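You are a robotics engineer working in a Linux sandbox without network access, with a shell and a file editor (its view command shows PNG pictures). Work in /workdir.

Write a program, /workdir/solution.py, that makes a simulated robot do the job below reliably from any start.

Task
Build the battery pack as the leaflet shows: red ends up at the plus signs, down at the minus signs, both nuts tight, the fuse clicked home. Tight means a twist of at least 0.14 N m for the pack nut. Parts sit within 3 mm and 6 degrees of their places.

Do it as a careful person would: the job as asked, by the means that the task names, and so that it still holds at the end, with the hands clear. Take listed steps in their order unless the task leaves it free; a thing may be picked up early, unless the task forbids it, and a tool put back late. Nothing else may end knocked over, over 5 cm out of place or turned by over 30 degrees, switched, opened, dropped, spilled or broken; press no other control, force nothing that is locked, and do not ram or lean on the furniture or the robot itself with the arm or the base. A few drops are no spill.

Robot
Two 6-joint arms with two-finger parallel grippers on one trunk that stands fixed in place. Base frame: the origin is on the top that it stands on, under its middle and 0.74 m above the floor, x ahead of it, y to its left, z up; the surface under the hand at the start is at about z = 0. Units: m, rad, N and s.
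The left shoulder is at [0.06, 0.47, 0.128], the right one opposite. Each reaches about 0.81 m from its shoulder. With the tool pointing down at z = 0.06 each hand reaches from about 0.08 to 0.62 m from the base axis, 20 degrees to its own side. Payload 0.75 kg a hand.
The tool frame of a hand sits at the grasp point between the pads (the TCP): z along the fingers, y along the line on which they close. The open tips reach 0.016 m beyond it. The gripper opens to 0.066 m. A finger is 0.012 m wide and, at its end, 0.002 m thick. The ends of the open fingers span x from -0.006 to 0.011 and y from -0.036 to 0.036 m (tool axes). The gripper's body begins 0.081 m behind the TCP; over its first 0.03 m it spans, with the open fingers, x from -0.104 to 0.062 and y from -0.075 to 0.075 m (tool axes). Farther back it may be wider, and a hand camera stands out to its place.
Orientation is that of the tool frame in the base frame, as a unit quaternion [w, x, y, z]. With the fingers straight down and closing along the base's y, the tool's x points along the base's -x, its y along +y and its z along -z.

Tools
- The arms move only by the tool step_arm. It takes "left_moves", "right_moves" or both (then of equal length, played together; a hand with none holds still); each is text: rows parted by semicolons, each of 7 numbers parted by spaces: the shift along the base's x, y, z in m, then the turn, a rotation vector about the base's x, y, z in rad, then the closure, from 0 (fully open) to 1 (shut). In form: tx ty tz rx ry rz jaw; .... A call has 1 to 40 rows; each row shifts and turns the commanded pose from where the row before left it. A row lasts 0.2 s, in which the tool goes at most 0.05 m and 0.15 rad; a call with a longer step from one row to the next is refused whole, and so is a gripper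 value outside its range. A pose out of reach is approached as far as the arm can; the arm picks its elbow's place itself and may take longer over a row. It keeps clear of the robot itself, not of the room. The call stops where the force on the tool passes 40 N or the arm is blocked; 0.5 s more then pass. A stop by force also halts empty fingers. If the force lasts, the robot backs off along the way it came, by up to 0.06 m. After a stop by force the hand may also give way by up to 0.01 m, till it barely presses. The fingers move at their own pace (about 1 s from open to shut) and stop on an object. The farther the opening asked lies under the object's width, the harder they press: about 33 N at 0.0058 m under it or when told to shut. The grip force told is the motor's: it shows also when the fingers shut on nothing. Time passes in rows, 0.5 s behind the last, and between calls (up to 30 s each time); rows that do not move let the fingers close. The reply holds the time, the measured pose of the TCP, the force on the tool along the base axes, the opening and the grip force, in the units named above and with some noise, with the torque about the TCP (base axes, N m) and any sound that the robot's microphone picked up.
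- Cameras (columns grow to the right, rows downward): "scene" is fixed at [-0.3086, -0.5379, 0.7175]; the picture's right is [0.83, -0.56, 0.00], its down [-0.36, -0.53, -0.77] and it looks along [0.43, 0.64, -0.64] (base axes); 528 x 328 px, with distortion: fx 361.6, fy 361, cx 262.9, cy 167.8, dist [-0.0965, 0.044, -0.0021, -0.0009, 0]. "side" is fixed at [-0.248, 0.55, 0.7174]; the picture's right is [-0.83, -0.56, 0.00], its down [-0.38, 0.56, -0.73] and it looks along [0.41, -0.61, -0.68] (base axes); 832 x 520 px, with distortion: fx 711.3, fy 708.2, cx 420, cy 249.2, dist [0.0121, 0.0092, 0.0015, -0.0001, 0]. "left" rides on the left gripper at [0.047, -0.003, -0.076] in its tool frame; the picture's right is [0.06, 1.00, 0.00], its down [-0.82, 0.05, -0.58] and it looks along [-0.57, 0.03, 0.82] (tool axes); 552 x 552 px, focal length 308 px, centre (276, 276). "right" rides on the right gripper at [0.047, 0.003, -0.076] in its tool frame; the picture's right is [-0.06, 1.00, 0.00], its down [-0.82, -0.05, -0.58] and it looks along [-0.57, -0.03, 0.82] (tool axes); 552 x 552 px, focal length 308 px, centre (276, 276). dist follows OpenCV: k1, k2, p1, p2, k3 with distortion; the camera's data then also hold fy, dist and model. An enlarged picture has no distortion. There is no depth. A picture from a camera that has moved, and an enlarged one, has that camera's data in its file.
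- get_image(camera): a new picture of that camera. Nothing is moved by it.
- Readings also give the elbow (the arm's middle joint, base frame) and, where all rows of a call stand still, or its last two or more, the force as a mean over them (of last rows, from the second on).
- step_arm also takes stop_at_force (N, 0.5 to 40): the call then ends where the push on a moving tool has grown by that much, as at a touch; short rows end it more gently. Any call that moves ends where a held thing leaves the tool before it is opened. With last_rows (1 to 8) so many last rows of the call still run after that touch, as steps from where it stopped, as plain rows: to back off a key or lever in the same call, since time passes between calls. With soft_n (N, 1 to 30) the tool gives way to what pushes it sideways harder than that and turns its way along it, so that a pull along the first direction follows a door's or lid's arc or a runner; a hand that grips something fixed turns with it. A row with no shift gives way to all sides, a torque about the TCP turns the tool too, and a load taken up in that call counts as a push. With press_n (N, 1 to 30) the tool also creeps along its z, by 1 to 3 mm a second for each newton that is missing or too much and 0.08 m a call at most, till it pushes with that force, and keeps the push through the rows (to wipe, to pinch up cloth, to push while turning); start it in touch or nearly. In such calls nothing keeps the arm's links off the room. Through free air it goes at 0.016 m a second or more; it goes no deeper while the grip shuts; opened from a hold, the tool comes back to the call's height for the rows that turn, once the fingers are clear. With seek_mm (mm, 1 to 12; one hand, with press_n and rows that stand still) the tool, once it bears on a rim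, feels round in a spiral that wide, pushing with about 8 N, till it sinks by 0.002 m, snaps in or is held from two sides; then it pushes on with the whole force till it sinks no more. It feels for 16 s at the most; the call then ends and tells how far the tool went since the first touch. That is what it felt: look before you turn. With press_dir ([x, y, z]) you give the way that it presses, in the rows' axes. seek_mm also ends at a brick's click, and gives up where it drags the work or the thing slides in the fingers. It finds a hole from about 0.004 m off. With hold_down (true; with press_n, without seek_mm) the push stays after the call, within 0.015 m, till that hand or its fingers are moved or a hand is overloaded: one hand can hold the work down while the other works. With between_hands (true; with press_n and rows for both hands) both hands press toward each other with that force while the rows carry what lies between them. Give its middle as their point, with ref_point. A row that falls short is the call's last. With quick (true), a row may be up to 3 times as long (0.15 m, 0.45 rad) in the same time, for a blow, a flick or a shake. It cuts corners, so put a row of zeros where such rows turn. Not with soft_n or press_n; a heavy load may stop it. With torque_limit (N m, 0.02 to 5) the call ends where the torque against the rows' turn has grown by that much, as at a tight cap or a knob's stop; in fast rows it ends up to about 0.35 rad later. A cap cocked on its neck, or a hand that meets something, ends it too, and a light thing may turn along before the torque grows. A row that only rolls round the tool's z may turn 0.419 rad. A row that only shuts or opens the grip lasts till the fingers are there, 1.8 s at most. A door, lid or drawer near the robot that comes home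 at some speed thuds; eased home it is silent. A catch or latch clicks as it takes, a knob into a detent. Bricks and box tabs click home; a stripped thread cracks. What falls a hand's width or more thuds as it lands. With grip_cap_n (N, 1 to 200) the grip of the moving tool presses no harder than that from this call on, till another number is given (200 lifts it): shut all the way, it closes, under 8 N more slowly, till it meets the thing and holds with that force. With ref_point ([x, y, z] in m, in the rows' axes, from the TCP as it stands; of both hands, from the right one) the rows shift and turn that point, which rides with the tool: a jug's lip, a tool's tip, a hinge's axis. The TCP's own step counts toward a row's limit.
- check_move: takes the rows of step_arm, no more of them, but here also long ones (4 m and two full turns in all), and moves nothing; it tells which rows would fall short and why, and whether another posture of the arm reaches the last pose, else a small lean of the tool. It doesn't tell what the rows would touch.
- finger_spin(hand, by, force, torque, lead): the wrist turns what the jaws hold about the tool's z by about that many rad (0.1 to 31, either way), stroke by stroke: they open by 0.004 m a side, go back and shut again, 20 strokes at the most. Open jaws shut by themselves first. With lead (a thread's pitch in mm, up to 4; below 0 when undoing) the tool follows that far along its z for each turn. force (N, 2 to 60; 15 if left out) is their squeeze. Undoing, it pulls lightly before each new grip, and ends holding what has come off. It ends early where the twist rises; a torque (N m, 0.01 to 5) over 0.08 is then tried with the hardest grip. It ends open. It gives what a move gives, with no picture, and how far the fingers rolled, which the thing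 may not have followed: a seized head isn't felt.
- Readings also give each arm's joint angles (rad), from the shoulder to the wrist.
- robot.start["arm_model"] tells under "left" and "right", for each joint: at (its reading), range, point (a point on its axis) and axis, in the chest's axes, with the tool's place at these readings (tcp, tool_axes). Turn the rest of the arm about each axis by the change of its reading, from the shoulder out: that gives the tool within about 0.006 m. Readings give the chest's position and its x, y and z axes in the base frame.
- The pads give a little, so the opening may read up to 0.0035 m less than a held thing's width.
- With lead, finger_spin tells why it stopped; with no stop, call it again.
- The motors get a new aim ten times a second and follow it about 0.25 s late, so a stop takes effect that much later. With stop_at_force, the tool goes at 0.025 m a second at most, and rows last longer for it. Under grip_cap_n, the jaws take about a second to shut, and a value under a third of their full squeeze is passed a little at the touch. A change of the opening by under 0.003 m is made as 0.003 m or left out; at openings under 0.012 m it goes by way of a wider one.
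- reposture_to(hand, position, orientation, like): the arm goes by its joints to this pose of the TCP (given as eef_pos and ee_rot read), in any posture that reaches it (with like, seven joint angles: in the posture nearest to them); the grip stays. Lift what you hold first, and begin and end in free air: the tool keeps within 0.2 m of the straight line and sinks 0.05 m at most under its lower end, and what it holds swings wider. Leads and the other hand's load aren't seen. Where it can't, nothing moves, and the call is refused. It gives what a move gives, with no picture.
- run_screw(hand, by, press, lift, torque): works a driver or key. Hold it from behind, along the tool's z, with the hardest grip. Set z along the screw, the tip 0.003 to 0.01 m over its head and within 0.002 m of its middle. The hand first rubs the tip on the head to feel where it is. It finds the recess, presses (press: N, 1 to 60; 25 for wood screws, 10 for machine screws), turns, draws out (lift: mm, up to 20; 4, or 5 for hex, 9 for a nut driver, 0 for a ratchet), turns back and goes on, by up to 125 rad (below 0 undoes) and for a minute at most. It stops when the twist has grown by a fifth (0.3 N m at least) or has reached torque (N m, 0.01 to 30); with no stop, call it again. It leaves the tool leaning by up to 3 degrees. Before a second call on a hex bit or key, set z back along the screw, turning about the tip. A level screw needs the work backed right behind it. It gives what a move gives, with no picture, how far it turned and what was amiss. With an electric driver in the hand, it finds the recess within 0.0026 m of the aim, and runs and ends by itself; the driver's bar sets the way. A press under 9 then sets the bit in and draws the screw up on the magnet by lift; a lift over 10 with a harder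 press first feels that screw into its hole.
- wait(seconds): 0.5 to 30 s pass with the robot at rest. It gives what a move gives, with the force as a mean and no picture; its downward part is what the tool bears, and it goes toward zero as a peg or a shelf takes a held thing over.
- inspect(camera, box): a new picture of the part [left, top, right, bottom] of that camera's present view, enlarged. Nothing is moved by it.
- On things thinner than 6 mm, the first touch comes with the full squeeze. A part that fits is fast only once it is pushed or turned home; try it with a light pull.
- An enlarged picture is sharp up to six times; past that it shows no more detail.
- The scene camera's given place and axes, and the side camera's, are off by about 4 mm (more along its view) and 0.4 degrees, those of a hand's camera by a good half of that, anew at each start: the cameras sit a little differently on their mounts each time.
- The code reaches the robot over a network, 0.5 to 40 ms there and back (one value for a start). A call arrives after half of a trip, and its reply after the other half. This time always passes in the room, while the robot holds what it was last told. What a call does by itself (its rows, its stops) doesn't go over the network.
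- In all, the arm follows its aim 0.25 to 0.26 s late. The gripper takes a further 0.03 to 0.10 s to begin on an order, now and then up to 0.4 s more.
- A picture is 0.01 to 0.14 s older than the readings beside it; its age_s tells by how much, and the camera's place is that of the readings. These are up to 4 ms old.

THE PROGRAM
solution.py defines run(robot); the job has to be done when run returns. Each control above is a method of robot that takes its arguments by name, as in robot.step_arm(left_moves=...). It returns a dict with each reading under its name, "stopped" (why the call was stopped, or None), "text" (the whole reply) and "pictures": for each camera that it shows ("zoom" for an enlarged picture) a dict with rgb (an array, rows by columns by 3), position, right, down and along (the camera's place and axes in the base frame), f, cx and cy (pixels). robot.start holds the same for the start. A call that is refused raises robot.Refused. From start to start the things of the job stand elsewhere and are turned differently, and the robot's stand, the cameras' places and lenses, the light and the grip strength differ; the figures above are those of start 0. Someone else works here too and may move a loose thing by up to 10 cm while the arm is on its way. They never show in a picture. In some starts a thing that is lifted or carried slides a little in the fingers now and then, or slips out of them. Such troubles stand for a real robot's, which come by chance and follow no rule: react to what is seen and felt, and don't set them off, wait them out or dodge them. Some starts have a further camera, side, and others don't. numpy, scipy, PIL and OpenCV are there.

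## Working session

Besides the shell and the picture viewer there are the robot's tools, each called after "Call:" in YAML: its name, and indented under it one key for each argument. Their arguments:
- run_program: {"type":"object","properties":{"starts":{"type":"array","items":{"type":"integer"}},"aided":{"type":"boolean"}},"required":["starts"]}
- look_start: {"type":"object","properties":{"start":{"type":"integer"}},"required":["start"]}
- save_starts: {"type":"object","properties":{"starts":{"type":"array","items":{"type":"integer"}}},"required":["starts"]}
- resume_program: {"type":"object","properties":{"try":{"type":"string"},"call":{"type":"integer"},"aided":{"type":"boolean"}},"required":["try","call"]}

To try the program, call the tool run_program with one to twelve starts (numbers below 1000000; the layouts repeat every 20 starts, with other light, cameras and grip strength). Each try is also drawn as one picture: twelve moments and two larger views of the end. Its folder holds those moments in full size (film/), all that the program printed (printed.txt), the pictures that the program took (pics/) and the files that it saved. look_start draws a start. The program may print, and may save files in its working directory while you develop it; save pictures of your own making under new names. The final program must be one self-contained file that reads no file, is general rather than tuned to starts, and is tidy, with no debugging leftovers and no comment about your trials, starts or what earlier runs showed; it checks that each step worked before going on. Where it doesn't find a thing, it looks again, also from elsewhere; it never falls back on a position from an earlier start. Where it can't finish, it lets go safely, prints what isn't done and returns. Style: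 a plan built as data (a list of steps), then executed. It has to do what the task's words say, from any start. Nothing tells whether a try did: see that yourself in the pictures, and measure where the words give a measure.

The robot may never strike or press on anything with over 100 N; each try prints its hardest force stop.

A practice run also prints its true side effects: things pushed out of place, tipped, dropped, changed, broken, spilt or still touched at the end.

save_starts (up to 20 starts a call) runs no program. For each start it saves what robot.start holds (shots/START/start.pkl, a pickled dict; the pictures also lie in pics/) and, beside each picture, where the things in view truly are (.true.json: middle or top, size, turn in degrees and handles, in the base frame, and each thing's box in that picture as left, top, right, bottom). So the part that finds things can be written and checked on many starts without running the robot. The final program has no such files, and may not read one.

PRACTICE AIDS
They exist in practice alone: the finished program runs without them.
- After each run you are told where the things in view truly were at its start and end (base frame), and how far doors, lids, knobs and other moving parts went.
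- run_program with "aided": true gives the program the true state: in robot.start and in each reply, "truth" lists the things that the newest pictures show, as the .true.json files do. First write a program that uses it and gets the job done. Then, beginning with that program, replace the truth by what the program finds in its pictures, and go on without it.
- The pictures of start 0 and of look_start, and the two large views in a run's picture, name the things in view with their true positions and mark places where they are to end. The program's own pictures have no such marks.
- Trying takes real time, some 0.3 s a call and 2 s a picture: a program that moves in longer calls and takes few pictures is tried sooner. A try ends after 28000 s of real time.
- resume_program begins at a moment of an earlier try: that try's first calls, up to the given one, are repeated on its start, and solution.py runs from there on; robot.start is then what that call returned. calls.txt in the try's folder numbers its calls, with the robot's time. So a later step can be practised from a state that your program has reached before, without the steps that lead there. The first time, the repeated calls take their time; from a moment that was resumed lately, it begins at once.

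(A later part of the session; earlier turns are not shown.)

```bash
cd /workdir/dev; cat src/e_arm.py
```

```text
# ---------------------------------------------------------------- moving the arms

FAST, STEADY, SLOW = (0.036, 0.13), (0.016, 0.08), (0.004, 0.03)
STILL = np.array([0.015, 0.02, 0.03, 0.04, 0.04, 0.08]) * DEG
# A joint trails its aim by its friction, which grows with the weight that it bears, and sags under that weight.
FRICTION = np.array([0.11, 0.6, 0.58, 0.09, 0.21, 0.17]) * DEG
FRICTION_BY_WEIGHT = np.array([0, 0.095, -0.065, -0.052, 0.188, 0]) * DEG
SAG = np.array([0, -0.252, -0.115, -0.822, -0.4, 0]) * DEG
STIFFNESS = np.array([43, 265, 227, 10.4, 37, 10.4])
JOINT_SCATTER, AIM_SCATTER = np.full(6, 0.07 * DEG), np.r_[np.array([0.5, 0.5, 1.0]) * MM, [0.1 * DEG] * 3]
# A move that ends farther off than this (in variances) puts the known aim in doubt.
SURPRISING = 30


class Trouble(Exception):
    """Something did not go as planned."""


class Blocked(Trouble):
    """An arm has no way to where it is wanted."""


def told_camera(picture):
    axes = np.array([picture[name] for name in ("right", "down", "along")]).T
    return pose(picture["position"], Rotation.from_matrix(axes).as_matrix())


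class Arm:
    """One arm. Its joints trail their aims, so each aim leads its joint; a Kalman filter keeps track of the aim."""

    def __init__(self, robot, side):
        self.side, self.chain = side, Chain(side)
        self.offsets, self.mount, self.jaw = np.zeros(6), MOUNTS[side], 0.0
        self.load, self.grasp, self.grip = None, None, np.eye(4)
        lens = robot.start["pictures"][side]
        self.focus, self.centre, self.size = lens["f"], (lens["cx"], lens["cy"]), np.array(lens["rgb"].shape[1::-1])
        self.note(robot.start)
        self.told_mount = inv(self.chain.tool(self.read)) @ told_camera(lens)
        self.resync()

    def note(self, reply):
        w, x, y, z = reply[self.side + "_ee_rot"]
        self.read, self.width = np.array(reply[self.side + "_joint angles"])[JOINTS], reply[self.side + "_gripper_width"]
        self.locate(pose(reply[self.side + "_eef_pos"], Rotation.from_quat([x, y, z, w]).as_matrix()))

    def locate(self, told):
        """Refine the joints' readings by the tool's pose, which is told more finely."""
        trust = np.repeat([10.0, 0.7], 3)
        slopes = trust[:, None] * self.chain.jacobian(self.read)
        error = trust * gap_between(self.chain.tool(self.read), told)
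        self.read = self.read + np.linalg.solve(slopes.T @ slopes + np.eye(6), slopes.T @ error)
        if self.load:
            self.load.pose = self.tool @ self.grip

    def resync(self):
        """Take it that the aim just holds the arm where it stands, as it does after a call that the robot steered."""
        self.bias, self.ways = np.zeros(6), np.zeros(6)
        self.aimed = self.read + self.lead(self.joints, self.ways)
        self.aim = self.chain.tool(self.aimed)
        self.doubt = np.diag(np.r_[within((1.5, 1.5, 4), (0.5, 0.5, 0.5)), JOINT_SCATTER] ** 2)

    @property
    def joints(self):
        return self.read + self.offsets

    @property
    def tool(self):
        return self.chain.tool(self.joints)

    @property
    def camera(self):
        return self.tool @ self.mount

    @property
    def rolled(self):
        """The wrist's roll, counted in the way that tightens a nut."""
        return -self.chain.sign * self.read[5]

    def outlook(self, tool, cover):
        """A blank picture from this hand's camera at a tool pose, which tells what would be in sight."""
        blank = dict(rgb=np.zeros((*self.size[::-1], 1)), f=self.focus, cx=self.centre[0], cy=self.centre[1])
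        return View(blank, tool @ self.mount, [(Hand.at(self.width).cover, tool), *cover])

    def lead(self, q, ways):
        """How far the aims have to be ahead of joints that move in these ways."""
        weight = self.chain.gravity(q)
        return self.bias + SAG * weight + ways * (FRICTION + FRICTION_BY_WEIGHT * np.abs(weight))

    def line(self, goal, start=None):
        """Joint angles along the straight way to a pose, or None where it is out of reach."""
        path = [self.joints if start is None else start]
        here = self.chain.tool(path[0])
        way = gap_between(here, goal)
        count = int(max(norm(way[:3]) / 0.01, norm(way[3:]) / 0.08)) + 1
        for share in np.arange(1, count + 1) / count:
            q = self.chain.solve(between(here, goal, share))
            if q is None or np.abs(q - path[-1]).max() > 0.6:
                return None
            path.append(q)
        return path

    def rise(self, start, height):
        """Joint angles along the way up to a height: straight up or, at the end of the reach, by the shoulder alone."""
        tool = self.chain.tool(start)
        lift = max(0.0, height - tool[2, 3])
        swung = start - (0, lift / norm((tool[:3, 3] - self.chain.shoulder)[:2]), 0, 0, 0, 0)
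        return self.line(shifted(tool, lift * EZ), start) or self.sweep(swung, start)

    def sweep(self, goal, start=None):
        """Joint angles along the way to other joint angles."""
        start = self.joints if start is None else start
        return list(np.linspace(start, goal, int(np.abs(goal - start).max() / 0.05) + 2))

    def aims_for(self, path, pace):
        """One aim for each row, easing in and out, and the way in which each joint moves last."""
        path, tools = np.array(path), [self.chain.tool(q) for q in path]
        steps = [gap_between(a, b) for a, b in zip(tools, tools[1:])]
        rows = np.r_[0, np.cumsum([max(norm(s[:3]) / pace[0], norm(s[3:]) / pace[1], 1e-9) for s in steps])]
        speeds = np.r_[0.5, np.ones(int(np.ceil(rows[-1] - 1.2))), 0.5, 0.2] if rows[-1] > 0.7 else np.array([2.0, 1.0])
        marks = np.r_[0, np.cumsum(speeds)] * rows[-1] / speeds.sum()
        stops = np.stack([np.interp(marks, rows, column) for column in path.T], axis=1)
        ways = np.sign(np.diff(stops, axis=0)) * (np.ptp(stops, axis=0) > STILL)
        return [q - self.offsets + self.lead(q, way) for q, way in zip(stops[1:], ways)], ways[-1]

    def rows_for(self, aims):
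        rows = []
        for q in aims:
            goal = self.chain.tool(q)
            way = gap_between(self.aim, goal)
            for left in range(int(max(norm(way[:3]) / 0.048, norm(way[3:]) / 0.145)) + 1, 0, -1):
                step = np.round(gap_between(self.aim, goal) / left, 4)
                self.aim = pose(self.aim[:3, 3] + step[:3], rot(step[3:]) @ self.aim[:3, :3])
                rows.append(step)
            self.aimed = q
        return rows

    def scatter(self):
        """The covariance of where the joints come to rest."""
        slopes = np.linalg.inv(self.chain.jacobian(self.aimed)) * AIM_SCATTER
        return slopes @ slopes.T + np.diag(JOINT_SCATTER ** 2)

    def learn(self, before, ways):
        """Correct what is known of the aim, and of each joint's own bias, by where a move in free air has ended."""
        fading, used = np.exp(-norm(self.read - before) / 0.4 - 0.05), ways * (self.read - before) > 0.04 * DEG
        keeps, fresh = np.r_[np.ones(6), [fading] * 6], np.r_[np.zeros(6), (1 - fading ** 2) * JOINT_SCATTER ** 2]
        self.bias, self.doubt = fading * self.bias, np.outer(keeps, keeps) * self.doubt + np.diag(fresh)
        to_base = np.block([[np.eye(3), np.zeros((3, 3))], [np.zeros((3, 3)), self.aim[:3, :3]]])
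        slopes = np.hstack([np.linalg.solve(self.chain.jacobian(self.aimed), to_base), -np.eye(6)])[used]
        miss, scatter = (self.read + self.lead(self.joints, ways) - self.aimed)[used], self.scatter()[np.ix_(used, used)]
        if miss @ np.linalg.solve(slopes @ self.doubt @ slopes.T + scatter, miss) > SURPRISING:
            self.doubt[:6, :6] += np.diag(within((1, 1, 1.6), (0.2, 0.2, 0.2)) ** 2)
        gain = self.doubt @ slopes.T @ np.linalg.inv(slopes @ self.doubt @ slopes.T + scatter)
        step = gain @ miss
        log_lag(self, before, ways)  #dev
        self.doubt -= gain @ slopes @ self.doubt
        self.aim = pose(self.aim[:3, 3] + step[:3], self.aim[:3, :3] @ rot(step[3:6]))
        self.bias += step[6:]

    def correction(self, goal, point, slack):
        """The step that brings a point of the tool to its place, with few joints moving and fewer turning round."""
        error = gap_between(self.tool @ pose(point), goal @ pose(point)) / slack
        slopes, scatter = self.chain.jacobian(self.joints, point) / slack[:, None], self.scatter()
        best = (np.inf, None)
        for used in map(np.array, itertools.product((0.0, 1.0), repeat=6)):
            some = slopes * used
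            step = np.linalg.solve(some.T @ some + 25 * np.eye(6), some.T @ error)
            turning = np.diag((step * self.ways <= 0) * (0.15 * FRICTION) ** 2)
            cost = np.sum((error - some @ step) ** 2) + 0.6 * np.trace(some @ (scatter + turning) @ some.T)
            best = min(best, (cost, step), key=lambda pair: pair[0])
        return best[1]


class Body:
    """Both arms, and the calls that move them."""

    def __init__(self, robot):
        self.robot, self.reply, self.clicked = robot, robot.start, False
        self.left, self.right = self.arms = Arm(robot, "left"), Arm(robot, "right")

    def other(self, arm):
        return self.right if arm is self.left else self.left

    def call(self, control, **arguments):
        try:
            self.reply = getattr(self.robot, control)(**arguments)
        except self.robot.Refused as refusal:
            raise Trouble(f"{control} was refused: {refusal}") from refusal
        for arm in self.arms:
            arm.note(self.reply)
        self.clicked = self.clicked or any(sound in self.reply["text"] for sound in ("snap", "click"))
        return self.reply

    def play(self, rows, **options):
        """Play rows (by arm) together; tells why they were stopped, if they were."""
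        count = max(len(some) for some in rows.values())
        for first in range(0, count, 40):
            texts = {}
            for arm, some in rows.items():
                some = (list(some) + [np.zeros(6)] * count)[first:min(count, first + 40)]
                texts[arm.side + "_moves"] = ";".join(" ".join(f"{x:.4f}" for x in (*row, arm.jaw)) for row in some)
            reply = self.call("step_arm", **texts, **options)
            stopped = reply["stopped"] or "out of reach" * ("out of reach" in reply["text"])
            for arm in rows if stopped else ():
                arm.resync()
            for arm in self.arms:
                if arm.load and (arm.width < 0.0015 or arm in rows and "left the tool" in stopped):
                    self.lose(arm)
            if stopped:
                return stopped
        return None

    def lose(self, arm):
        thing, arm.load = arm.load, None
        thing.sure = self.other(arm).load is thing
        if not thing.sure:
            thing.pose, thing.fallen = shifted(thing.pose, -thing.corners[:, 2].min() * EZ), thing.kind in LOOSE
        raise Trouble(f"the {thing} slipped out of the fingers")

    def follow(self, routes, pace=FAST, free=True):
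        """Move arms along routes (paths of joint angles, one after another); free: they touch nothing at the end."""
        rows, ends = {}, {}
        for arm, route in routes.items():
            plans = [arm.aims_for(path, pace) for path in route]
            rows[arm] = arm.rows_for([aim for aims, _ in plans for aim in aims]) + [np.zeros(6)] * (2 if pace is FAST else 1)
            ends[arm] = route[-1][0] - arm.offsets, plans[-1][1]
            arm.ways = np.where(plans[-1][1], plans[-1][1], arm.ways)
        stopped = self.play(rows)
        if stopped:
            raise (Blocked if stopped == "out of reach" else Trouble)(f"a move was stopped: {stopped}")
        for arm in routes if free else ():
            arm.learn(*ends[arm])

    def straight(self, arm, goal, pace=STEADY, free=True):
        path = arm.line(goal)
        if path is None:
            raise Blocked(f"the {arm.side} arm does not reach")
        self.follow({arm: [path]}, pace, free)

    def steer(self, arm, goal, point, slack, free=True):
        """One short step toward a pose; tells the shift and turn that a point of the tool then still lacks."""
        self.follow({arm: [[arm.joints, arm.joints + arm.correction(goal, point, slack)]]}, STEADY, free)
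        error = gap_between(arm.tool @ pose(point), goal @ pose(point))
        trace("     steer", error * np.repeat([1e3, 57.3], 3))  #dev
        return error

    def settle(self, arm, goal, point, slack, tries):
        """Correct the pose in free air till a point of the tool is at its place, within slack."""
        error = gap_between(arm.tool @ pose(point), goal @ pose(point))
        for _ in range(tries):
            if norm(error / slack) < 1.25:
                break
            error = self.steer(arm, goal, point, slack)
            if norm(error[:3]) > 0.007:
                raise Trouble(f"the {arm.side} hand is held up")

    def set_jaw(self, arm, width):
        self.roll(arm, width, 0)

    def roll(self, arm, width, angle, step=0.4, **options):
        """Bring the jaws to a width, then turn the hand about its own axis; tells why that was stopped, if it was."""
        arm.jaw, count = float(np.clip(1 - width / OPENING, 0, 1)), int(np.ceil(abs(angle) / step))
        row = np.r_[0, 0, 0, np.round(arm.aim[:3, 2] * angle / max(count, 1), 4)]
        arm.aim = pose(arm.aim[:3, 3], rot(row[3:] * count) @ arm.aim[:3, :3])
        arm.aimed = arm.aimed - np.r_[np.zeros(5), arm.chain.sign * angle]
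        return self.play({arm: [np.zeros(6)] + [row] * count + [np.zeros(6)] * bool(count)}, **options)

    def press(self, arm, forces):
        """Push straight down with each force (N) in turn till a click has been heard, then ease off."""
        give = -arm.chain.jacobian(arm.joints, (0, 0, TIP))[2] / STIFFNESS
        start = arm.read + arm.lead(arm.joints, np.zeros(6))
        for force in forces:
            stopped = self.play({arm: arm.rows_for(np.linspace(arm.aimed, start + force * give, 3)[1:]) + [np.zeros(6)] * 3})
            say(self, arm, "press", force, stopped)  #dev
            if stopped or self.clicked or norm(self.reply[arm.side + "_force"]) > 38:
                break
        eased = arm.read + arm.lead(arm.joints, np.zeros(6)) + 6 * give
        self.play({arm: arm.rows_for(np.linspace(arm.aimed, eased, 4)[1:]) + [np.zeros(6)] * 2})
        say(self, arm, "eased")  #dev

    def view(self, arm, points=None):
        """A picture from a hand's camera, enlarged to hold the given points."""
        box = None
        if points is not None:
            local = apply(inv(arm.camera), points)
            depth = np.maximum(local[:, 2:], 0.01)
            pixels = np.clip(arm.centre + arm.focus * local[:, :2] / depth, 0, arm.size)
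            least = max(arm.size.min() / 4, 0.085 * arm.focus / depth.mean())
            side = int(min(max(1.15 * np.ptp(pixels, axis=0).max() + 20, least), arm.size.min()))
            corner = np.clip((pixels.min(0) + pixels.max(0) - side) / 2, 0, arm.size - side).astype(int)
            if side < 0.85 * arm.size.min():
                box = [int(x) for x in (*corner, *(corner + side))]
        if box:
            picture = self.robot.inspect(camera=arm.side, box=box)["pictures"]["zoom"]
        else:
            picture = self.robot.get_image(camera=arm.side)["pictures"][arm.side]
        arm.locate(told_camera(picture) @ inv(arm.told_mount))
        return View(picture, arm.camera, [(Hand.at(each.width).cover if each is arm else Hand.at(each.width).shape,
                                           each.tool) for each in self.arms])


class Calibration:
    """Finds the arms' joint offsets and camera mounts from sightings of the fingers and of one standing thing."""

    SPREAD = np.r_[np.tile(np.r_[np.array([0.7, 0.7, 0.7, 4, 4, 4]) * DEG, [2.5 * MM] * 3, [0.25 * DEG] * 3], 2), 1, 1, 1]
    FLOOR = np.diag(np.square([0.15 * MM] * 3 + [0.12 * DEG] * 3))

    def __init__(self, arms):
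        self.arms, self.fingers, self.sightings = arms, [], []
        self.values = np.zeros(27)
        self.set_arms()

    @property
    def thing(self):
        return flat(*self.values[24:26], 0, self.values[26])

    def weight(self, found):
        return np.linalg.inv(4 * np.linalg.inv(found.information + 1e-3 * np.eye(6)) + self.FLOOR)

    def has_fingers(self, arm):
        return any(sighting[0] is arm for sighting in self.fingers)

    def add_fingers(self, arm, view, found):
        self.fingers.append((arm, None, inv(view.camera) @ found.pose, self.weight(found)))

    def add(self, arm, view, found):
        if not self.sightings:
            self.values[24:] = *found.pose[:2, 3], yaw_of(found.pose)
        self.sightings.append((arm, arm.read, inv(view.camera) @ found.pose, self.weight(found)))

    def solve(self):
        """Fit all sightings and set the arms; tells the worst misfit, in standard deviations."""
        for turn in range(10):
            prior = np.r_[self.values[:24], 0, 0, 0]
            stiffness, pull, worst = np.diag(self.SPREAD ** -2), -prior / self.SPREAD ** 2, 0
            for arm, read, seen, weight in self.fingers + self.sightings:
                first, slopes = 12 * self.arms.index(arm), np.zeros((6, 27))
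                expected = inv(MOUNTS[arm.side] @ nudge(self.values[first + 6:first + 12]))
                if read is not None:
                    tool, points, axes = arm.chain.frames(read + self.values[first:first + 6])
                    expected = expected @ inv(tool) @ self.thing
                    slopes[:, first:first + 6] = -twists(self.thing, points, axes)
                    slopes[:3, 24:26], slopes[5, 26] = self.thing[:2, :3].T, 1
                slopes[:, first + 6:first + 12] = -carried(expected)
                error = six_of(inv(expected) @ seen)
                worst = max(worst, np.sqrt(error @ weight @ error))
                weight = weight / (1 + (error @ weight @ error) / 9 * (turn > 3))
                stiffness += slopes.T @ weight @ slopes
                pull += slopes.T @ weight @ error
            self.values += np.linalg.solve(stiffness, pull)
        self.set_arms()
        return worst

    def set_arms(self):
        for arm, values in zip(self.arms, self.values[:24].reshape(2, 12)):
            arm.offsets, arm.mount = values[:6].copy(), MOUNTS[arm.side] @ nudge(values[6:])
```

```bash
cd /workdir/dev; cat src/i_hands.py
```

```text
# ---------------------------------------------------------------- picking up, handing over and setting down

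OVER_POSTS = 0.108
# Where a part is tried, from the place that is seen, while it does not go in: away from the arm's shoulder and across.
# A soft arm slides outward as it is pressed, so the aim is short.
PROBES = np.array([(-0.7, 0), (-1.7, 0), (-1.2, 0.8), (-1.2, -0.8), (0, 0), (-2.8, 0)]) * MM


class Seat:
    """Where a part goes in the holder's frame (mm).

    It slides in by depth and may be let go by one of drops above its place; it is aimed to within aim, at the
    posts where it has any to go over. Seen between the heights of sitting above its place, it sits.
    """

    def __init__(self, kind, position, matrix=np.eye(3), depth=0.0, drops=(0,), aim=0.4, posts=(), sitting=(-3, 3)):
        self.kind, self.pose, self.aim = kind, pose(np.array(position) * MM, matrix), aim
        self.depth, self.drops, self.sitting = depth * MM, np.array(drops) * MM, np.array(sitting) * MM
        self.guide = Shape(*(piece for x, y in posts for piece in post_end(x, y, 82))) if posts else None


class Handler(Traveller):
    """The robot as it takes hold of things and brings them to their seats."""

    def __init__(self, robot):
        super().__init__(robot)
        self.missed = []

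    def released(self, grasp):
        return float(np.clip(grasp.width + 0.005, 0.02, OPENING))

    def placements(self, arm, thing, grasp, grip, seat):
        """The ways to seat a thing that is held like this: (cost, turn about the seat's axis, drop), the best first."""
        ways = []
        for turn in thing.kind.turns:
            tool = level(self.holder.pose) @ seat.pose @ turn @ inv(grip)
            qs = [arm.chain.solve(raised(tool, rise)) for rise in (0, seat.depth + 0.03)] if tool[2, 2] < -0.85 else [None]
            if any(q is None for q in qs):
                continue
            for drop in seat.drops:
                room = self.room(arm, raised(tool, drop), self.released(grasp), [thing])
                if room > -0.001:
                    cost = arm.chain.strain(qs[1]) + 0.5 * abs(np.cos(qs[1][5])) + drop / 0.004 + max(0.0, 1 - room / 0.002)
                    ways.append((cost + self.whim(), turn, drop))
                    break
        return sorted(ways, key=lambda way: way[0])

    def hindrance(self, arm, thing, grasp):
        """A cost for what the closing fingers would catch beside a thing, and for each like grasp that has missed."""
        tool = thing.pose @ grasp.pose
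        room = min(self.room(arm, tool, width, [thing]) for width in np.linspace(grasp.width, grasp.opening, 4)[:3])
        misses = sum(norm((tool - T)[:3, 3]) < 0.04 and abs(tool[:3, 1] @ T[:3, 1]) > 0.995 for T in self.missed)
        return 5 * np.clip(-room / 0.001, 0, 1) + 2 * misses

    def picks(self, things):
        """The ways to pick up one of these things: (cost, thing, arm, grasp), the best first."""
        ways = []
        for thing, arm in itertools.product(things, self.arms):
            for grasp in thing.kind.grasps:
                tool = thing.pose @ grasp.pose
                qs = [arm.chain.solve(backed(tool, back)) for back in (0, grasp.stand_off)] if tool[2, 2] < -0.7 else [None]
                if any(q is None for q in qs):
                    continue
                room = min(self.room(arm, backed(tool, back), grasp.opening, [thing]) for back in (0, 0.02))
                if room > -0.002 - 0.0006 * self.mishaps:
                    cost = grasp.cost + arm.chain.strain(qs[1]) + 0.2 * abs(qs[1][5]) + 2 * max(0.0, 1 - room / 0.003)
                    cost += 2 * (1 + tool[2, 2]) + (self.hindrance(arm, thing, grasp) if thing.fallen else 0)
                    ways.append((cost + self.whim(), thing, arm, grasp))
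        return sorted(ways, key=lambda way: way[0])

    def meetings(self, giver, thing, held, grip, seat):
        """The ways to pass a thing to the other hand for seating: (cost, giver's tool, taker's grasp), the best first."""
        taker, ways = self.other(giver), []

        def between_hands(grasp, width):
            return Hand.at(held.width).shape.distance(apply(grip @ grasp.pose, Hand.at(width).skin)).min()

        rooms = {grasp: between_hands(grasp, grasp.opening) for grasp in thing.kind.grasps
                 if (self.holder.pose @ seat.pose @ grasp.pose)[2, 2] < -0.97 and between_hands(grasp, grasp.width) > 0}
        ample = 0.014 if thing.kind.wide else 0.003
        grasps = [grasp for grasp, room in rooms.items() if room > np.clip(max(rooms.values()) - 0.0007, 0.0005, ample)]
        for grasp in grasps[::max(1, len(grasps) // 8)]:
            for x, z, heading, pitch, roll in itertools.product((0.13, 0.19, 0.25), (0.17, 0.21), (-90, -65, -115),
                                                                (90, 60, 45), range(0, 360, 45)):
                tool = looking(taker, (x, 0.02, z), heading, pitch) @ flat(0, 0, 0, roll * DEG)
                offered = tool @ inv(grasp.pose) @ inv(grip)
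                mine = giver.chain.solve(offered)
                theirs = None if mine is None else taker.chain.solve(backed(tool, STAND_OFF / 2))
                if theirs is not None:
                    cost = giver.chain.strain(mine) + taker.chain.strain(theirs) + 5 * z + grasp.cost \
                        + 0.12 * np.sum(np.abs(np.r_[mine[[3, 5]], theirs[[3, 5]]]))
                    ways.append((cost + self.whim(), offered, grasp, tool))
        for cost, offered, grasp, tool in sorted(ways, key=lambda way: way[0])[:200]:
            if all(arm.chain.solve(backed(T, back)) is not None
                   and self.room(arm, backed(T, back), grasp.opening, [thing]) > TRAVEL_ROOM
                   for arm, T in ((giver, offered), (taker, tool)) for back in (0, STAND_OFF)) \
                    and self.placements(taker, thing, grasp, inv(grasp.pose), seat):
                yield cost, offered, grasp

    def move_in(self, arm, thing, grasp):
        """From its stand-off, look at a thing and bring the open fingers round it."""
        for _ in range(3):
            before = thing.pose
            self.sight(arm, thing, spread=OFFERED if self.other(arm).load is thing else None)
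            if norm(gap_between(before @ grasp.pose, thing.pose @ grasp.pose)[:3]) < 0.006:
                break
            self.straight(arm, backed(thing.pose @ grasp.pose, grasp.stand_off))
        goal = thing.pose @ grasp.pose
        tips, slack = (0, 0, TIP), within((1, 1, 1.2), (1, 1, 1.5))
        self.straight(arm, backed(goal, grasp.depth + 0.006))
        self.settle(arm, backed(goal, grasp.depth + 0.005), tips, 1.3 * slack, 3)
        self.straight(arm, backed(goal, 0.002), SLOW, free=False)
        for _ in range(3):
            if norm(self.steer(arm, goal, tips, slack, free=False) / slack) < 1.6:
                break

    def close_on(self, arm, thing, grasp):
        self.move_in(arm, thing, grasp)
        self.set_jaw(arm, 0)
        trace("  closed on", str(thing), arm.side, arm.width, gap_between(arm.tool, thing.pose @ grasp.pose) * np.repeat([1e3, 57.3], 3))  #dev
        if not self.holds(arm, grasp):
            self.missed.append(thing.pose @ grasp.pose)
            self.scene.misses += [(thing.kind, thing.pose[:2, 3])] * bool(arm.width < 0.003)
            self.set_jaw(arm, grasp.opening)
            self.straight(arm, backed(arm.tool, grasp.stand_off))
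            thing.sure = self.other(arm).load is thing
            raise Trouble(f"the fingers missed the {thing}")
        arm.load, arm.grasp, arm.grip = thing, grasp, inv(arm.tool) @ thing.pose
        arm.grip[1, 3] = inv(grasp.pose)[1, 3]

    def holds(self, arm, grasp):
        return grasp.width - 0.004 < arm.width < grasp.widest

    def let_go(self, arm, opening):
        """Open the fingers; where they meet something on the way, they stop pressing on it."""
        arm.load = None
        self.set_jaw(arm, opening)
        if arm.width < opening - 0.004:
            self.set_jaw(arm, arm.width)

    def get_clear(self, arm):
        """Where a hand with its load is hemmed in, take it up and out by the way with the most room."""
        def room(step):
            return min(TRAVEL_ROOM, self.room_to_carry(arm, shifted(arm.tool, step)))

        steps = [0.08 * EZ] + [0.03 * (EZ + spin @ EX) for spin in around(8)]
        steps = [step for step in steps if arm.line(shifted(arm.tool, step))]
        if steps and room(np.zeros(3)) < TRAVEL_ROOM:
            step = max(steps, key=lambda step: sum(room(share * step) for share in np.linspace(0.125, 1, 8)))
            trace("  get clear", step / MM, room(np.zeros(3)), room(step))  #dev
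            self.straight(arm, shifted(arm.tool, step))

    def pick(self, thing, arm, grasp):
        trace("pick", str(thing), arm.side, thing.pose[:3, 3] / MM, "yaw", yaw_of(thing.pose @ grasp.pose) / DEG)  #dev
        self.travel(arm, backed(thing.pose @ grasp.pose, grasp.stand_off), grasp.opening)
        self.close_on(arm, thing, grasp)
        self.straight(arm, raised(arm.tool, 0.03))
        if thing.fallen:
            self.get_clear(arm)

    def tell_ends(self, arm, thing, grasp):
        """See from its face which way round a flat part is, as its back does not tell; returns the grasp then at hand."""
        view, tool = self.view(arm, thing.corners), thing.pose @ grasp.pose
        found = best_of(refine(view, thing.shape, [thing.pose @ flat(0, 0, 0, turn + off * DEG) for off in (0, -4, 4)],
                               0.012, OFFERED, thing.pose[:3, :3]) for turn in (0, np.pi))
        trace("  ends", found.share, found.count, gap_between(thing.pose, found.pose) * np.repeat([1e3, 57.3], 3))  #dev
        keep("ends", view, [(thing.shape, found.pose)])  #dev
        if found.merit > SEEN:
            self.note_sighting(thing, found)
        scale = within((1, 1, 1), (1, 1, 1))
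        return min(thing.kind.grasps, key=lambda other: norm(gap_between(tool, thing.pose @ other.pose) / scale))

    def hand_over(self, giver, seat):
        taker, thing = self.other(giver), giver.load
        _, offered, grasp = next(self.meetings(giver, thing, giver.grasp, giver.grip, seat), (None, None, None))
        if grasp is None:
            raise Trouble(f"the {thing} cannot be handed over")
        trace("hand over", offered[:3, 3] / MM, offered[:3, 2], giver.chain.solve(offered) / DEG, taker.chain.solve(offered @ giver.grip @ grasp.pose) / DEG)  #dev
        self.travel(giver, offered)
        self.travel(taker, backed(thing.pose @ grasp.pose, STAND_OFF), grasp.opening, make_way=False)
        self.close_on(taker, thing, self.tell_ends(taker, thing, grasp) if thing.kind.wide else grasp)
        self.let_go(giver, giver.grasp.opening)
        self.straight(giver, backed(giver.tool, STAND_OFF))
        return taker

    def best_pick(self, seat):
        """The best way to pick up a part for a seat, and whether it can then be seated without being put down."""
        picks, tried = self.picks(self.scene.found(seat.kind)), {}
        picks.sort(key=lambda way: way[0] + 10 * norm((way[1].pose - self.holder.pose)[:2, 3]))
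        if not picks:
            raise Trouble(f"no {seat.kind.name} can be picked up")
        for _, thing, arm, grasp in picks:
            key = (arm, round((seat.pose @ grasp.pose)[2, 2], 1), None if thing.kind.round else grasp)
            if key not in tried:
                tried[key] = self.placements(arm, thing, grasp, inv(grasp.pose), seat)
            if tried[key]:
                return (thing, arm, grasp), True
        for _, thing, arm, grasp in picks[:6]:
            if any(self.meetings(arm, thing, grasp, inv(grasp.pose), seat)):
                return (thing, arm, grasp), True
        return picks[0][1:], False

    def fetch(self, seat):
        """Get a part for a seat into a hand that can put it there."""
        if not any(arm.load for arm in self.arms):
            if not self.scene.found(seat.kind):
                self.survey(seat.kind)
            for thing in self.scene.found(seat.kind):
                if thing.fallen:
                    self.examine(thing)
            if not seat.kind.round and self.scene.found(seat.kind):
                self.uncover(self.scene.found(seat.kind)[0])
            way, fit_to_seat = self.best_pick(seat)
            if not fit_to_seat:
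                self.move_aside(*way)
                way, _ = self.best_pick(seat)
            self.pick(*way)
        arm = next(arm for arm in self.arms if arm.load)
        return arm if self.placements(arm, arm.load, arm.grasp, arm.grip, seat) else self.hand_over(arm, seat)

    def set_down(self, arm, T):
        """Put the load down at a pose on the table."""
        thing, tool = arm.load, T @ inv(arm.grip)
        self.travel(arm, raised(tool, 0.02))
        lowest = apply(tool, Hand.at(arm.grasp.opening).skin)[:, 2].min()
        self.straight(arm, raised(tool, max(-0.001, 0.004 - lowest)), SLOW, free=False)
        self.let_go(arm, arm.grasp.opening)
        thing.pose = T
        self.straight(arm, backed(arm.tool, arm.grasp.stand_off + 0.01))
        if thing.fallen or thing.kind is FUSE:
            self.examine(thing)
        else:
            self.sight(arm, thing)

    def put_aside(self, arm):
        """Put the load down on the bare table, at the nearest place with room; a fuse on edge is tipped to fall flat."""
        thing, ways = arm.load, []
        upright = thing.kind.at_rest(thing.pose)[:3, :3]
        if thing.kind is FUSE and abs(upright[2, 0]) > 0.9:
            upright = upright @ about_z(35 * DEG)
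        height = -(thing.shape.corners @ upright[2]).min()
        for x, y, turn in itertools.product(np.arange(0, 0.45, 0.02), np.arange(-0.38, 0.39, 0.02), range(-90, 91, 30)):
            T = pose((x, y, height), about_z(turn * DEG) @ upright)
            ways.append((norm(T[:2, 3] - thing.pose[:2, 3]) + abs(turn) / 3000 + self.whim() / 20, T))
        ground = thing.kind.skin[::5]
        for _, T in sorted(ways, key=lambda way: way[0]):
            points, tool = apply(T, ground) * (1, 1, 0) + (0, 0, 0.008), T @ inv(arm.grip)
            crowding = thing is not self.holder and norm(T[:2, 3] - self.holder.pose[:2, 3]) < 0.15
            if crowding or self.scene.distance(points, [thing], floor=False).min() < 0.015:
                continue
            qs = [arm.chain.solve(raised(tool, rise)) for rise in (0, 0.06)]
            if all(q is not None and arm.chain.strain(q) < 0.3 for q in qs) \
                    and self.room(arm, raised(tool, 0.004), arm.grasp.opening, [thing]) > 0:
                trace("aside", str(thing), T[:3, 3] / MM)  #dev
                return self.set_down(arm, T)
        raise Trouble(f"there is no room to put down the {thing}")

    def move_aside(self, thing, arm, grasp):
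        self.pick(thing, arm, grasp)
        self.sight_load(arm)
        self.put_aside(arm)

    def uncover(self, thing):
        """Put aside whatever lies on a thing."""
        lifted = np.vstack([apply(raised(thing.pose, rise), thing.kind.skin) for rise in (0.006, 0.012, 0.02)])
        for other in [other for kind in LOOSE for other in self.scene.found(kind) if other is not thing]:
            in_the_way = other.shape.distance(apply(inv(other.pose), lifted)).min() < -0.0005
            if in_the_way and other.corners[:, 2].max() > thing.corners[:, 2].max():
                for _, *way in self.picks([other])[:1]:
                    self.move_aside(*way)

    def clear_over(self, arm, tool):
        """A tool pose raised so far that the load passes over the holder's posts."""
        return raised(tool, OVER_POSTS - apply(tool @ arm.grip, arm.load.shape.corners)[:, 2].min())

    def lookouts(self, arm, seat, over):
        """Tool poses on either side of a place over a seat, from which the holder shows past the load."""
        thing, holder = arm.load, self.holder
        for side in sorted((1, -1), key=lambda side: -side * over[:2, 1] @ (arm.tool - over)[:2, 3]):
            ways = []
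            for x, y in itertools.product((0, 0.025, -0.025, 0.05, -0.05), (0.015, 0.03, 0.045, 0.07, 0.1, 0.13)):
                tool = shifted(over, unit(over[:3, 0] * (1, 1, 0)) * x + unit(over[:3, 1] * (1, 1, 0)) * side * y)
                if arm.chain.solve(tool) is not None and self.room_to_carry(arm, tool) > TRAVEL_ROOM:
                    view = arm.outlook(tool, [(thing.shape, tool @ arm.grip), (holder.shape, holder.pose)])
                    edges = [len(view.outline(shape, holder.pose)[0]) for shape in (holder.shape, seat.guide) if shape]
                    slant = norm((view.camera - holder.pose @ seat.pose)[:2, 3])
                    if edges[0] > 60:
                        ways.append((np.sum(np.log1p(edges)) - 6 * (norm((x, y)) + slant) + 0.3 * self.dice.random(), tool))
            if ways:
                yield max(ways, key=lambda way: way[0])[1]

    def sight_seat(self, arm, seat):
        """Measure the holder, and then the posts that a part has to go over; tells the holder's pose to aim by."""
        holder = self.holder
        self.sight(arm, holder)
        if not seat.guide:
            return holder.pose
        view = self.view(arm, apply(holder.pose, seat.guide.corners)).behind(self.scene.cover(holder))
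        found = refine(view, seat.guide, [holder.pose], 0.002, (1, 1, 0.1, 0.05, 0.05, 0.3 if seat.kind.wide else 0.05))
        trace("  guide", found.share, found.count, six_of(inv(holder.pose) @ found.pose) * np.repeat([1e3, 57.3], 3))  #dev
        keep("guide", view, [(seat.guide, found.pose)])  #dev
        return found.pose if found.merit > SEEN else holder.pose

    def line_up(self, arm, seat):
        """From either side of its seat, measure the holder and the grip; tells the seated tool pose and the drop."""
        _, turn, _ = self.seatings(arm, seat)[0]
        over, base = self.clear_over(arm, self.holder.pose @ seat.pose @ turn @ inv(arm.grip)), None
        for tool in list(self.lookouts(arm, seat, over)) or [over]:
            self.travel(arm, tool)
            self.sight_load(arm)
            seen = self.sight_seat(arm, seat)
            if base is not None: trace("  views differ", (gap_between(base @ seat.pose, seen @ seat.pose)) * np.repeat([1e3, 57.3], 3))  #dev
            base = seen if base is None or norm(gap_between(base, seen)[:3]) > 0.005 else between(base, seen, 0.5)
        _, turn, drop = min(self.seatings(arm, seat), key=lambda way: way[0] + 5 * norm(gap_between(turn, way[1])[3:]))
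        return base @ seat.pose @ turn @ inv(arm.grip), drop

    def seatings(self, arm, seat):
        ways = self.placements(arm, arm.load, arm.grasp, arm.grip, seat)
        if not ways:
            raise Trouble(f"the {arm.load} sits badly in the fingers")
        return ways

    def enter(self, arm, goal, seat, probe):
        """Come down to where the load begins to slide in, and a little into its seat; tells if it went in."""
        outward = unit((goal[:3, 3] - arm.chain.shoulder) * (1, 1, 0))
        goal = shifted(goal, probe @ (outward, np.cross(EZ, outward)))
        seated, rim = goal @ arm.grip, raised(goal, seat.depth)
        lead = apply(inv(goal), np.r_[seated[:2, 3], apply(seated, arm.load.shape.corners)[:, 2].min()])
        slack = within((seat.aim, seat.aim, 1.5), (0.6, 0.6, 0.4 if arm.load.kind.wide else 1.5))
        self.straight(arm, self.clear_over(arm, goal))
        self.straight(arm, raised(rim, 0.012))
        for height in (0.008, 0.005):
            self.steer(arm, raised(rim, height), lead, slack)
        self.settle(arm, raised(rim, 0.0035), lead, slack, 8)
        trace("  over", gap_between(arm.tool @ pose(lead), raised(rim, 0.0035) @ pose(lead)) * np.repeat([1e3, 57.3], 3))  #dev
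        self.steer(arm, raised(rim, -0.002), lead, slack, free=False)
        way = min(0.008, seat.depth - seat.drops[0] + 0.001)
        if way > 0.003:
            self.straight(arm, raised(pose(np.r_[arm.tool[:2, 3], rim[2, 3]], arm.tool[:3, :3]), -way), SLOW, free=False)
        trace("  entered", gap_between(arm.tool @ pose(lead), raised(rim, -way) @ pose(lead)) * np.repeat([1e3, 57.3], 3))  #dev
        return arm.tool[2, 3] < rim[2, 3] - way / 2

    def slide_in(self, seat):
        """Bring a part, slide it into its seat, let go and see that it sits."""
        if self.mishaps and self.is_in(seat):
            return
        arm = self.fetch(seat)
        thing = arm.load
        for probe in PROBES:
            goal, drop = self.line_up(arm, seat)
            seated = goal @ arm.grip
            if self.enter(arm, goal, seat, probe):
                self.straight(arm, raised(goal, drop), SLOW, free=False)
                trace("  down", drop, gap_between(arm.tool, raised(goal, drop)) * np.repeat([1e3, 57.3], 3))  #dev
                self.sight_load(arm)
                trace("  held at", six_of(inv(seated) @ thing.pose) * np.repeat([1e3, 57.3], 3))  #dev
                upright = angle_between(thing.pose[:3, 2], seated[:3, 2]) < 5 * DEG
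                if upright and thing.pose[2, 3] < seated[2, 3] + (seat.depth + 2 * drop) / 3:
                    break
            keep("stuck", self.view(arm), [])  #dev
            self.straight(arm, self.clear_over(arm, arm.tool))
        else:
            raise Trouble(f"the {thing} does not go in")
        self.leave(arm, seat)

    def leave(self, arm, seat):
        """Let go of a part in its seat and see that it sits."""
        thing = arm.load
        self.let_go(arm, self.released(arm.grasp))
        self.straight(arm, raised(arm.tool, seat.depth + 0.025))
        self.set_jaw(arm, OPENING)
        thing.pose = self.holder.pose @ seat.pose
        if not self.sits(arm, thing, seat, self.view(arm, np.vstack([self.holder.corners, thing.corners]))):
            raise Trouble(f"the {thing} does not sit")
        self.build_in(thing, seat)

    def sits(self, arm, thing, seat, view, reach=0.008):
        """Tells if a picture shows a part in its seat.

        A wide part hides the holder, and gets down to its height only with the posts through its holes.
        """
        try:
            if not thing.kind.wide:
                self.sight(arm, self.holder, view, reach)
            target = thing.pose = self.holder.pose @ seat.pose
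            self.sight(arm, thing, view, spread=(2, 2, 8, 2, 2, 2))
        except Trouble:
            return False
        off = gap_between(target, thing.pose)
        trace("  seated", off * np.repeat([1e3, 57.3], 3))  #dev
        centred = norm(off[:2]) < (0.008 if thing.kind.wide else 0.003 + 0.25 * abs(off[2]))
        square = norm(off[3:5]) < 6 * DEG and (thing.kind.round or abs(off[5]) < 8 * DEG)
        return centred and square and seat.sitting[0] < off[2] < seat.sitting[1]

    def build_in(self, thing, seat):
        """From now on, count a part that sits as a piece of the holder."""
        if thing.kind.wide:
            self.holder.pose = level(thing.pose @ inv(seat.pose))
        self.holder.kind = self.holder.kind.joined(thing.kind, seat.pose)
        self.scene.things.remove(thing)
        self.scene.filled.append(seat)

    def look_at_pack(self, arm):
        self.hover(arm, self.holder.pose[:3, 3] + 0.17 * EZ)
        self.sight(arm, self.holder, reach=0.02)

    def is_in(self, seat):
        """After a mishap, see whether a part has got into its seat all the same.

        It has to show there from two places, since from one the rim of an empty socket can pass for a cell's end.
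        """
        if seat in self.scene.filled or any(arm.load for arm in self.arms):
            return seat in self.scene.filled
        place, things = (self.holder.pose @ seat.pose)[:3, 3], self.scene.all(seat.kind)
        arm = self.left if place[1] > 0 else self.right
        thing = min(things, key=lambda one: one.sure and norm(one.pose[:3, 3] - place))
        last, doubtful = (thing.pose, thing.sure), thing.sure and norm(thing.pose[:3, 3] - place) > 0.02
        for back in (0, 0.06):
            self.hover(arm, self.holder.pose[:3, 3] + 0.17 * EZ, back)
            view = self.view(arm, self.holder.corners + 0.02 * np.sign(self.holder.corners - place))
            sits, seen = self.sits(arm, thing, seat, view, 0.02), thing.pose
            thing.pose, thing.sure = last
            if not self.holder.sure:
                raise Trouble("the holder is not where it was")
            if not sits:
                return False
        for other in things if doubtful else ():
            other.sure = False
        thing.pose = seen
        self.build_in(thing, seat)
        return True
```

```bash
cd /workdir/dev; cat src/h_work.py
```

```text
# ---------------------------------------------------------------- travelling and looking

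FITTED, OFFERED = (4, 4, 3, 0.3, 0.3, 0.3), (5, 5, 5, 3, 3, 3)
TRAVEL_ROOM, WIDE_ROOM, CLEAR_OF_TRUNK = 0.006, 0.02, 0.14
# Places to look from, for the left hand (the right one's are mirrored): position, yaw and pitch in degrees.
OVERVIEWS = [((0.25, 0.18, 0.3), 0, 0), ((0.07, 0.18, 0.3), 0, 0)]
SIDE_VIEWS = [((0.16, 0.27, 0.2), -70, 10), ((0.3, 0.27, 0.22), -110, 10), ((0.2, 0.04, 0.22), 60, 0),
              ((0.1, 0.1, 0.24), -130, 0), ((0.3, 0.36, 0.25), 0, 0), ((0.0, 0.22, 0.25), -150, 0)]
HOLDER_VIEWS = [((0.0, 0.12, 0.155), -90, 34), ((0.03, 0.07, 0.16), -126, 0), ((-0.06, 0.04, 0.16), -23, 0)]


def backed(T, distance):
    return T @ pose((0, 0, -distance))


def raised(T, height):
    return shifted(T, height * EZ)


def level(T):
    return flat(*T[:2, 3], 0, yaw_of(T))


def looking(arm, position, yaw, pitch, origin=(0, 0, 0)):
    """A tool pose with the fingers down, leaning forward by pitch, mirrored for the right hand."""
    sign = arm.chain.sign
    return pose(np.array(position) * (1, sign, 1) + origin,
                about_z(sign * yaw * DEG) @ about_y(-pitch * DEG) @ fingers_down(0))


class Traveller(Body):
    """The robot with what it knows of the table: it finds clear ways and looks for things."""

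    def __init__(self, robot):
        super().__init__(robot)
        self.scene, self.wanted = Scene(), None
        self.holder, self.mishaps, self.dice = self.scene.holder, 0, np.random.default_rng(0)

    def whim(self):
        """A chance cost that grows with each mishap, so that a step is not tried in the same way again and again."""
        return 0.4 * self.mishaps * self.dice.random()

    def room(self, arm, tool, width, without=(), load=None, apart=None):
        """The spare room round a hand at a tool pose, and round a load given as (thing, grip).

        apart is the other hand as (tool pose, width); without it that hand is taken to be out of the way.
        """
        hand = Hand.at(width)
        points, needs = hand.skin, hand.room
        if load:
            points = np.vstack([points, apply(load[1], load[0].kind.skin)])
            needs, without = np.r_[needs, np.zeros(len(load[0].kind.skin))], (*without, load[0])
        points = apply(tool, points)
        distance = self.scene.distance(points, without)
        if apart:
            distance = np.minimum(distance, Hand.at(apart[1]).shape.distance(apply(inv(apart[0]), points)))
        return float(np.min(distance - needs))

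    def room_to_carry(self, arm, tool):
        return self.room(arm, tool, arm.width, load=(arm.load, arm.grip))

    def room_at(self, arm, q, width):
        other, load = self.other(arm), (arm.load, arm.grip) if arm.load else None
        if not arm.chain.clears_trunk(q):
            return -0.01
        return self.room(arm, arm.chain.tool(q), width, load=load, apart=(other.tool, other.width))

    def routes(self, arm, goal):
        """Ways to some joint angles: direct, by way of higher places or the arm's resting place, and fingers first."""
        yield [arm.sweep(goal)]
        for by_rest, height in itertools.product((0, 1), (0.1, 0.14, 0.18, 0.23, 0.3)):
            up, down = arm.rise(arm.joints, height), arm.rise(goal, height)
            stops = [up[-1], *[self.resting(arm)] * by_rest, down[-1]]
            paths = [up, *(arm.sweep(b, a) for a, b in zip(stops, stops[1:])), down[::-1]]
            yield [path for path in paths if np.abs(path[-1] - path[0]).max() > 0.004] or paths
        for distance in (0.04, 0.08, 0.12):
            if back := arm.line(backed(arm.chain.tool(goal), distance), goal):
                yield [arm.sweep(back[-1]), back[::-1]]

    def travel(self, arm, goal, opening=None, make_way=True):
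        """Take a hand to a pose by a clear way, its empty fingers going to an opening; the other hand makes way."""
        q = arm.chain.solve(goal)
        if q is None:
            raise Blocked(f"the {arm.side} arm does not reach")
        other, width = self.other(arm), max(arm.width, opening or 0)
        if make_way and (norm((other.tool - goal)[:2, 3]) < 0.25 or other.tool[1, 3] * other.chain.sign < 0.08):
            self.rest(other)
        ends = [(arm.chain.tool(end), min(TRAVEL_ROOM, self.room_at(arm, end, width) - 0.001)) for end in (arm.joints, q)]

        def needed(stop, most):
            tool = arm.chain.tool(stop)
            return min(most, *(room + 0.15 * max(0.0, norm((tool - T)[:3, 3]) - 0.02) for T, room in ends))

        for most in (WIDE_ROOM, TRAVEL_ROOM):
            for route in self.routes(arm, q):
                if all(self.room_at(arm, stop, width) >= needed(stop, most) for path in route for stop in path[1:]):
                    if opening:
                        arm.jaw = 1 - opening / OPENING
                    return self.follow({arm: route})
        raise Blocked(f"no way is clear for the {arm.side} hand")

    def resting(self, arm):
        return arm.chain.solve(looking(arm, (0.15, 0.28, 0.24), -40, 0))

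    def rest(self, arm, make_way=True):
        """Take a hand to its resting place; where the other one is in its way, that one goes first."""
        if np.abs(arm.joints - self.resting(arm)).max() > 0.1:
            try:
                self.travel(arm, arm.chain.tool(self.resting(arm)), make_way=False)
            except Blocked:
                if not make_way:
                    raise
                self.rest(self.other(arm), False)
                self.rest(arm, False)

    def tour(self, places, arms):
        """Pictures from each place that an arm can get to."""
        for place, arm in itertools.product(places, arms):
            try:
                self.travel(arm, looking(arm, *place), None if arm.load else OPENING)
            except Blocked:
                continue
            yield arm, self.view(arm)

    def sight_fingers(self, calibration, arm, view):
        edges, bare, along = finger_edges(arm.width), copy.copy(view), view.camera[:3, 2]
        bare.cover = []
        guesses = snap(bare, edges, [shifted(arm.tool, along * depth * MM) for depth in (-6, -3, 0, 3, 6)], 0.008, along)
        found = best_of(fit(bare, edges, T, (4, 4, 4, 0.3, 0.3, 0.3), arm.tool) for T in guesses)
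        keep("fingers", bare, [(edges, found.pose)])  #dev
        if found.share > 0.8:
            calibration.add_fingers(arm, view, found)

    def calibrate(self):
        """Find the arms' true joint angles and cameras from pictures of their fingers and of the holder."""
        calibration, holder, found = Calibration(self.arms), self.holder, Fit(np.eye(4))
        for arm, view in self.tour(OVERVIEWS + SIDE_VIEWS, self.arms):
            if not calibration.has_fingers(arm):
                self.sight_fingers(calibration, arm, view)
            found = found if found.merit > 0.7 else spot_holder(view)
            if found.merit > 0.7 and all(map(calibration.has_fingers, self.arms)):
                break
        else:
            raise Trouble("the holder or the fingers are not seen")
        holder.pose, holder.sure, misfit = level(found.pose), True, np.inf
        for arm in self.arms:
            reach = 0.05
            for place in HOLDER_VIEWS:
                x, y = holder.pose[:2, 3]
                self.travel(arm, looking(arm, *place, origin=(max(x, CLEAR_OF_TRUNK), y, 0)))
                steps = reach * np.array([EX + EY, -EX - EY, EX - EY, EY - EX])
                view = self.view(arm, np.vstack([holder.corners + step for step in steps]))
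                guesses = [holder.pose @ flat(0, 0, 0, turn * DEG) for turn in range(-8, 9, 4)]
                found = refine(view, holder.shape, guesses, reach, ROUGH)
                if found.merit < 0.7:
                    view = self.view(arm)
                    found = spot_holder(view)
                keep("calibrate", view, [(holder.shape, found.pose)])  #dev
                if found.merit < 0.65:
                    raise Trouble("the holder is not where it was")
                calibration.add(arm, view, found)
                misfit, holder.pose, reach = calibration.solve(), calibration.thing, 0.02
                trace("  calibrate", arm.side, found.share, found.count, "misfit", misfit, arm.offsets / DEG, holder.pose[:2, 3] / MM)  #dev
        if misfit > 15:
            raise Trouble("the pictures of the holder disagree")

    def survey(self, *wanted):
        """Find all things anew; look from other places too while a wanted kind is not found, or after many mishaps."""
        scene, held = self.scene, [arm.load for arm in self.arms]
        for thing in scene.things:
            thing.sure = thing in held or (thing.sure and thing.kind in WHITE_THINGS)
        views, others = [view for _, view in self.tour(OVERVIEWS, self.arms)], self.tour(SIDE_VIEWS, self.arms[::-1])
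        if not all(map(scene.found, WHITE_THINGS)):
            scene.find_white_things(views)
        if self.mishaps and self.mishaps % 3 == 0:
            views += [view for _, view in others]
        while views:
            for kind in (self.holder.kind, *LOOSE):
                scene.search(views, kind, kind is self.wanted)
            for view in views:  #dev
                keep("survey", view, [(t.shape, t.pose) for t in scene.things if t.sure])  #dev
            lacking = [kind for kind in wanted if len(scene.found(kind)) < len(scene.all(kind))]
            if self.wanted: trace("  surveyed", [(t.sure, t.pose[:3, 3] / MM, t.pose[:3, 2]) for t in scene.all(self.wanted) if t.pose is not None][:2], truly(self, self.wanted.name))  #dev
            views = [view for _, view in itertools.islice(others, 1 if lacking or not self.holder.sure else 0)]
        if not self.holder.sure or not scene.found(LEAFLET):
            raise Trouble("the holder or the leaflet is not seen")
        scene.floor = 0.0

    def sight(self, arm, thing, view=None, reach=0.008, spread=None):
        """Measure from near by where a thing lies."""
        kind, last = thing.kind, level(thing.pose) if thing is self.holder else thing.pose
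        view = view or self.view(arm, thing.corners)
        view = view.behind(self.scene.cover(thing if thing in self.scene.things else self.holder))
        turns = (0,) if kind.round else (0, -3, 3, -7, 7)
        guesses = [pose(last[:3, 3], about_z(turn * DEG) @ last[:3, :3]) for turn in turns]
        spread = spread or (kind.spread if thing in self.scene.things else FITTED)
        found = refine(view, kind.shape, guesses, reach, spread)
        if found.merit < 0.65:
            found = best_of([found, refine(view, kind.shape, [*guesses, found.pose], max(2 * reach, kind.reach), spread)])
        trace("  sight", str(thing), found.share, found.count, "moved", gap_between(thing.pose, found.pose) * np.repeat([1e3, 57.3], 3), found.pose[:3, 3] / MM)  #dev
        keep("sight " + str(thing), view, [(kind.shape, found.pose)])  #dev
        self.note_sighting(thing, found if found.merit > 0.4 else None)

    def note_sighting(self, thing, found):
        thing.sure = found is not None
        if not thing.sure:
            self.scene.misses += [(thing.kind, thing.pose[:2, 3])] * (thing.kind in LOOSE)
            raise Trouble(f"the {thing} is not where it was")
        thing.pose = found.pose
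        for holding in self.arms:
            if holding.load is thing:
                holding.grip = inv(holding.tool) @ found.pose

    def hover(self, arm, place, back=0.0):
        """Bring a hand, with its fingers down, to a place, or back from there on the side of its camera."""
        tools = [pose(place, fingers_down(yaw * DEG)) @ pose((back, 0, 0)) for yaw in range(0, 360, 30)]
        ways = [(norm(q - arm.joints) + 3 * self.whim(), tool) for tool in tools if (q := arm.chain.solve(tool)) is not None]
        for _, tool in sorted(ways, key=lambda way: way[0]):
            if self.room(arm, tool, OPENING) > TRAVEL_ROOM:
                return self.travel(arm, tool, None if arm.load else OPENING)
        raise Blocked(f"the {arm.side} arm does not reach")

    def examine(self, thing):
        """See from near by how a thing lies that may have fallen."""
        middle = apply(thing.pose, thing.shape.middle)
        heights = (0.12, 0.16) if thing.kind.wide else (0.075, 0.13)
        for arm, height in itertools.product(sorted(self.arms, key=lambda arm: norm(arm.chain.shoulder - middle)), heights):
            with contextlib.suppress(Blocked):
                self.hover(arm, middle + height * EZ)
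                break
        view = self.view(arm, middle + (thing.shape.radius + 0.025) * np.vstack([np.eye(3), -np.eye(3)]))
        found = self.scene.look_again(view, thing)
        keep("examine", view, [(thing.shape, (found or thing).pose)])  #dev
        trace("  examine", str(thing), found and found.merit, (found or thing).pose[:3, 3] / MM, (found or thing).pose[:3, 2], truly(self, str(thing)))  #dev
        self.note_sighting(thing, found)

    def sight_load(self, arm):
        """Measure how a thing sits in the fingers."""
        thing = arm.load
        view, tool = self.view(arm, thing.corners).behind(self.scene.cover(thing)), arm.tool
        pinch, spread, axes = tool @ pose((0, 0, TIP - arm.grasp.depth / 2)), (2, 2, 0.5, 1.5, 1, 3), tool[:3, [2, 0, 1]]
        found = refine(view, thing.shape, [thing.pose], 0.002, spread, axes)
        if found.merit < 0.7:
            swung = [pinch @ pose(matrix=about_y(turn * DEG)) @ inv(pinch) @ thing.pose for turn in range(-30, 31, 5)]
            slid = refine(view, thing.shape, swung, 0.012, spread, axes)
            found = slid if slid.merit > found.merit + 0.12 else found
        trace("  in hand", str(thing), found.share, found.count, "off", (np.kron(np.eye(2), tool[:3, :3].T) @ gap_between(thing.pose, found.pose)) * np.repeat([1e3, 57.3], 3), arm.width)  #dev
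        keep("in hand " + str(thing), view, [(thing.shape, found.pose)])  #dev
        if found.merit < 0.35:
            raise Trouble(f"the {thing} is not seen in the fingers")
        thing.pose, arm.grip = found.pose, inv(arm.tool) @ found.pose
```

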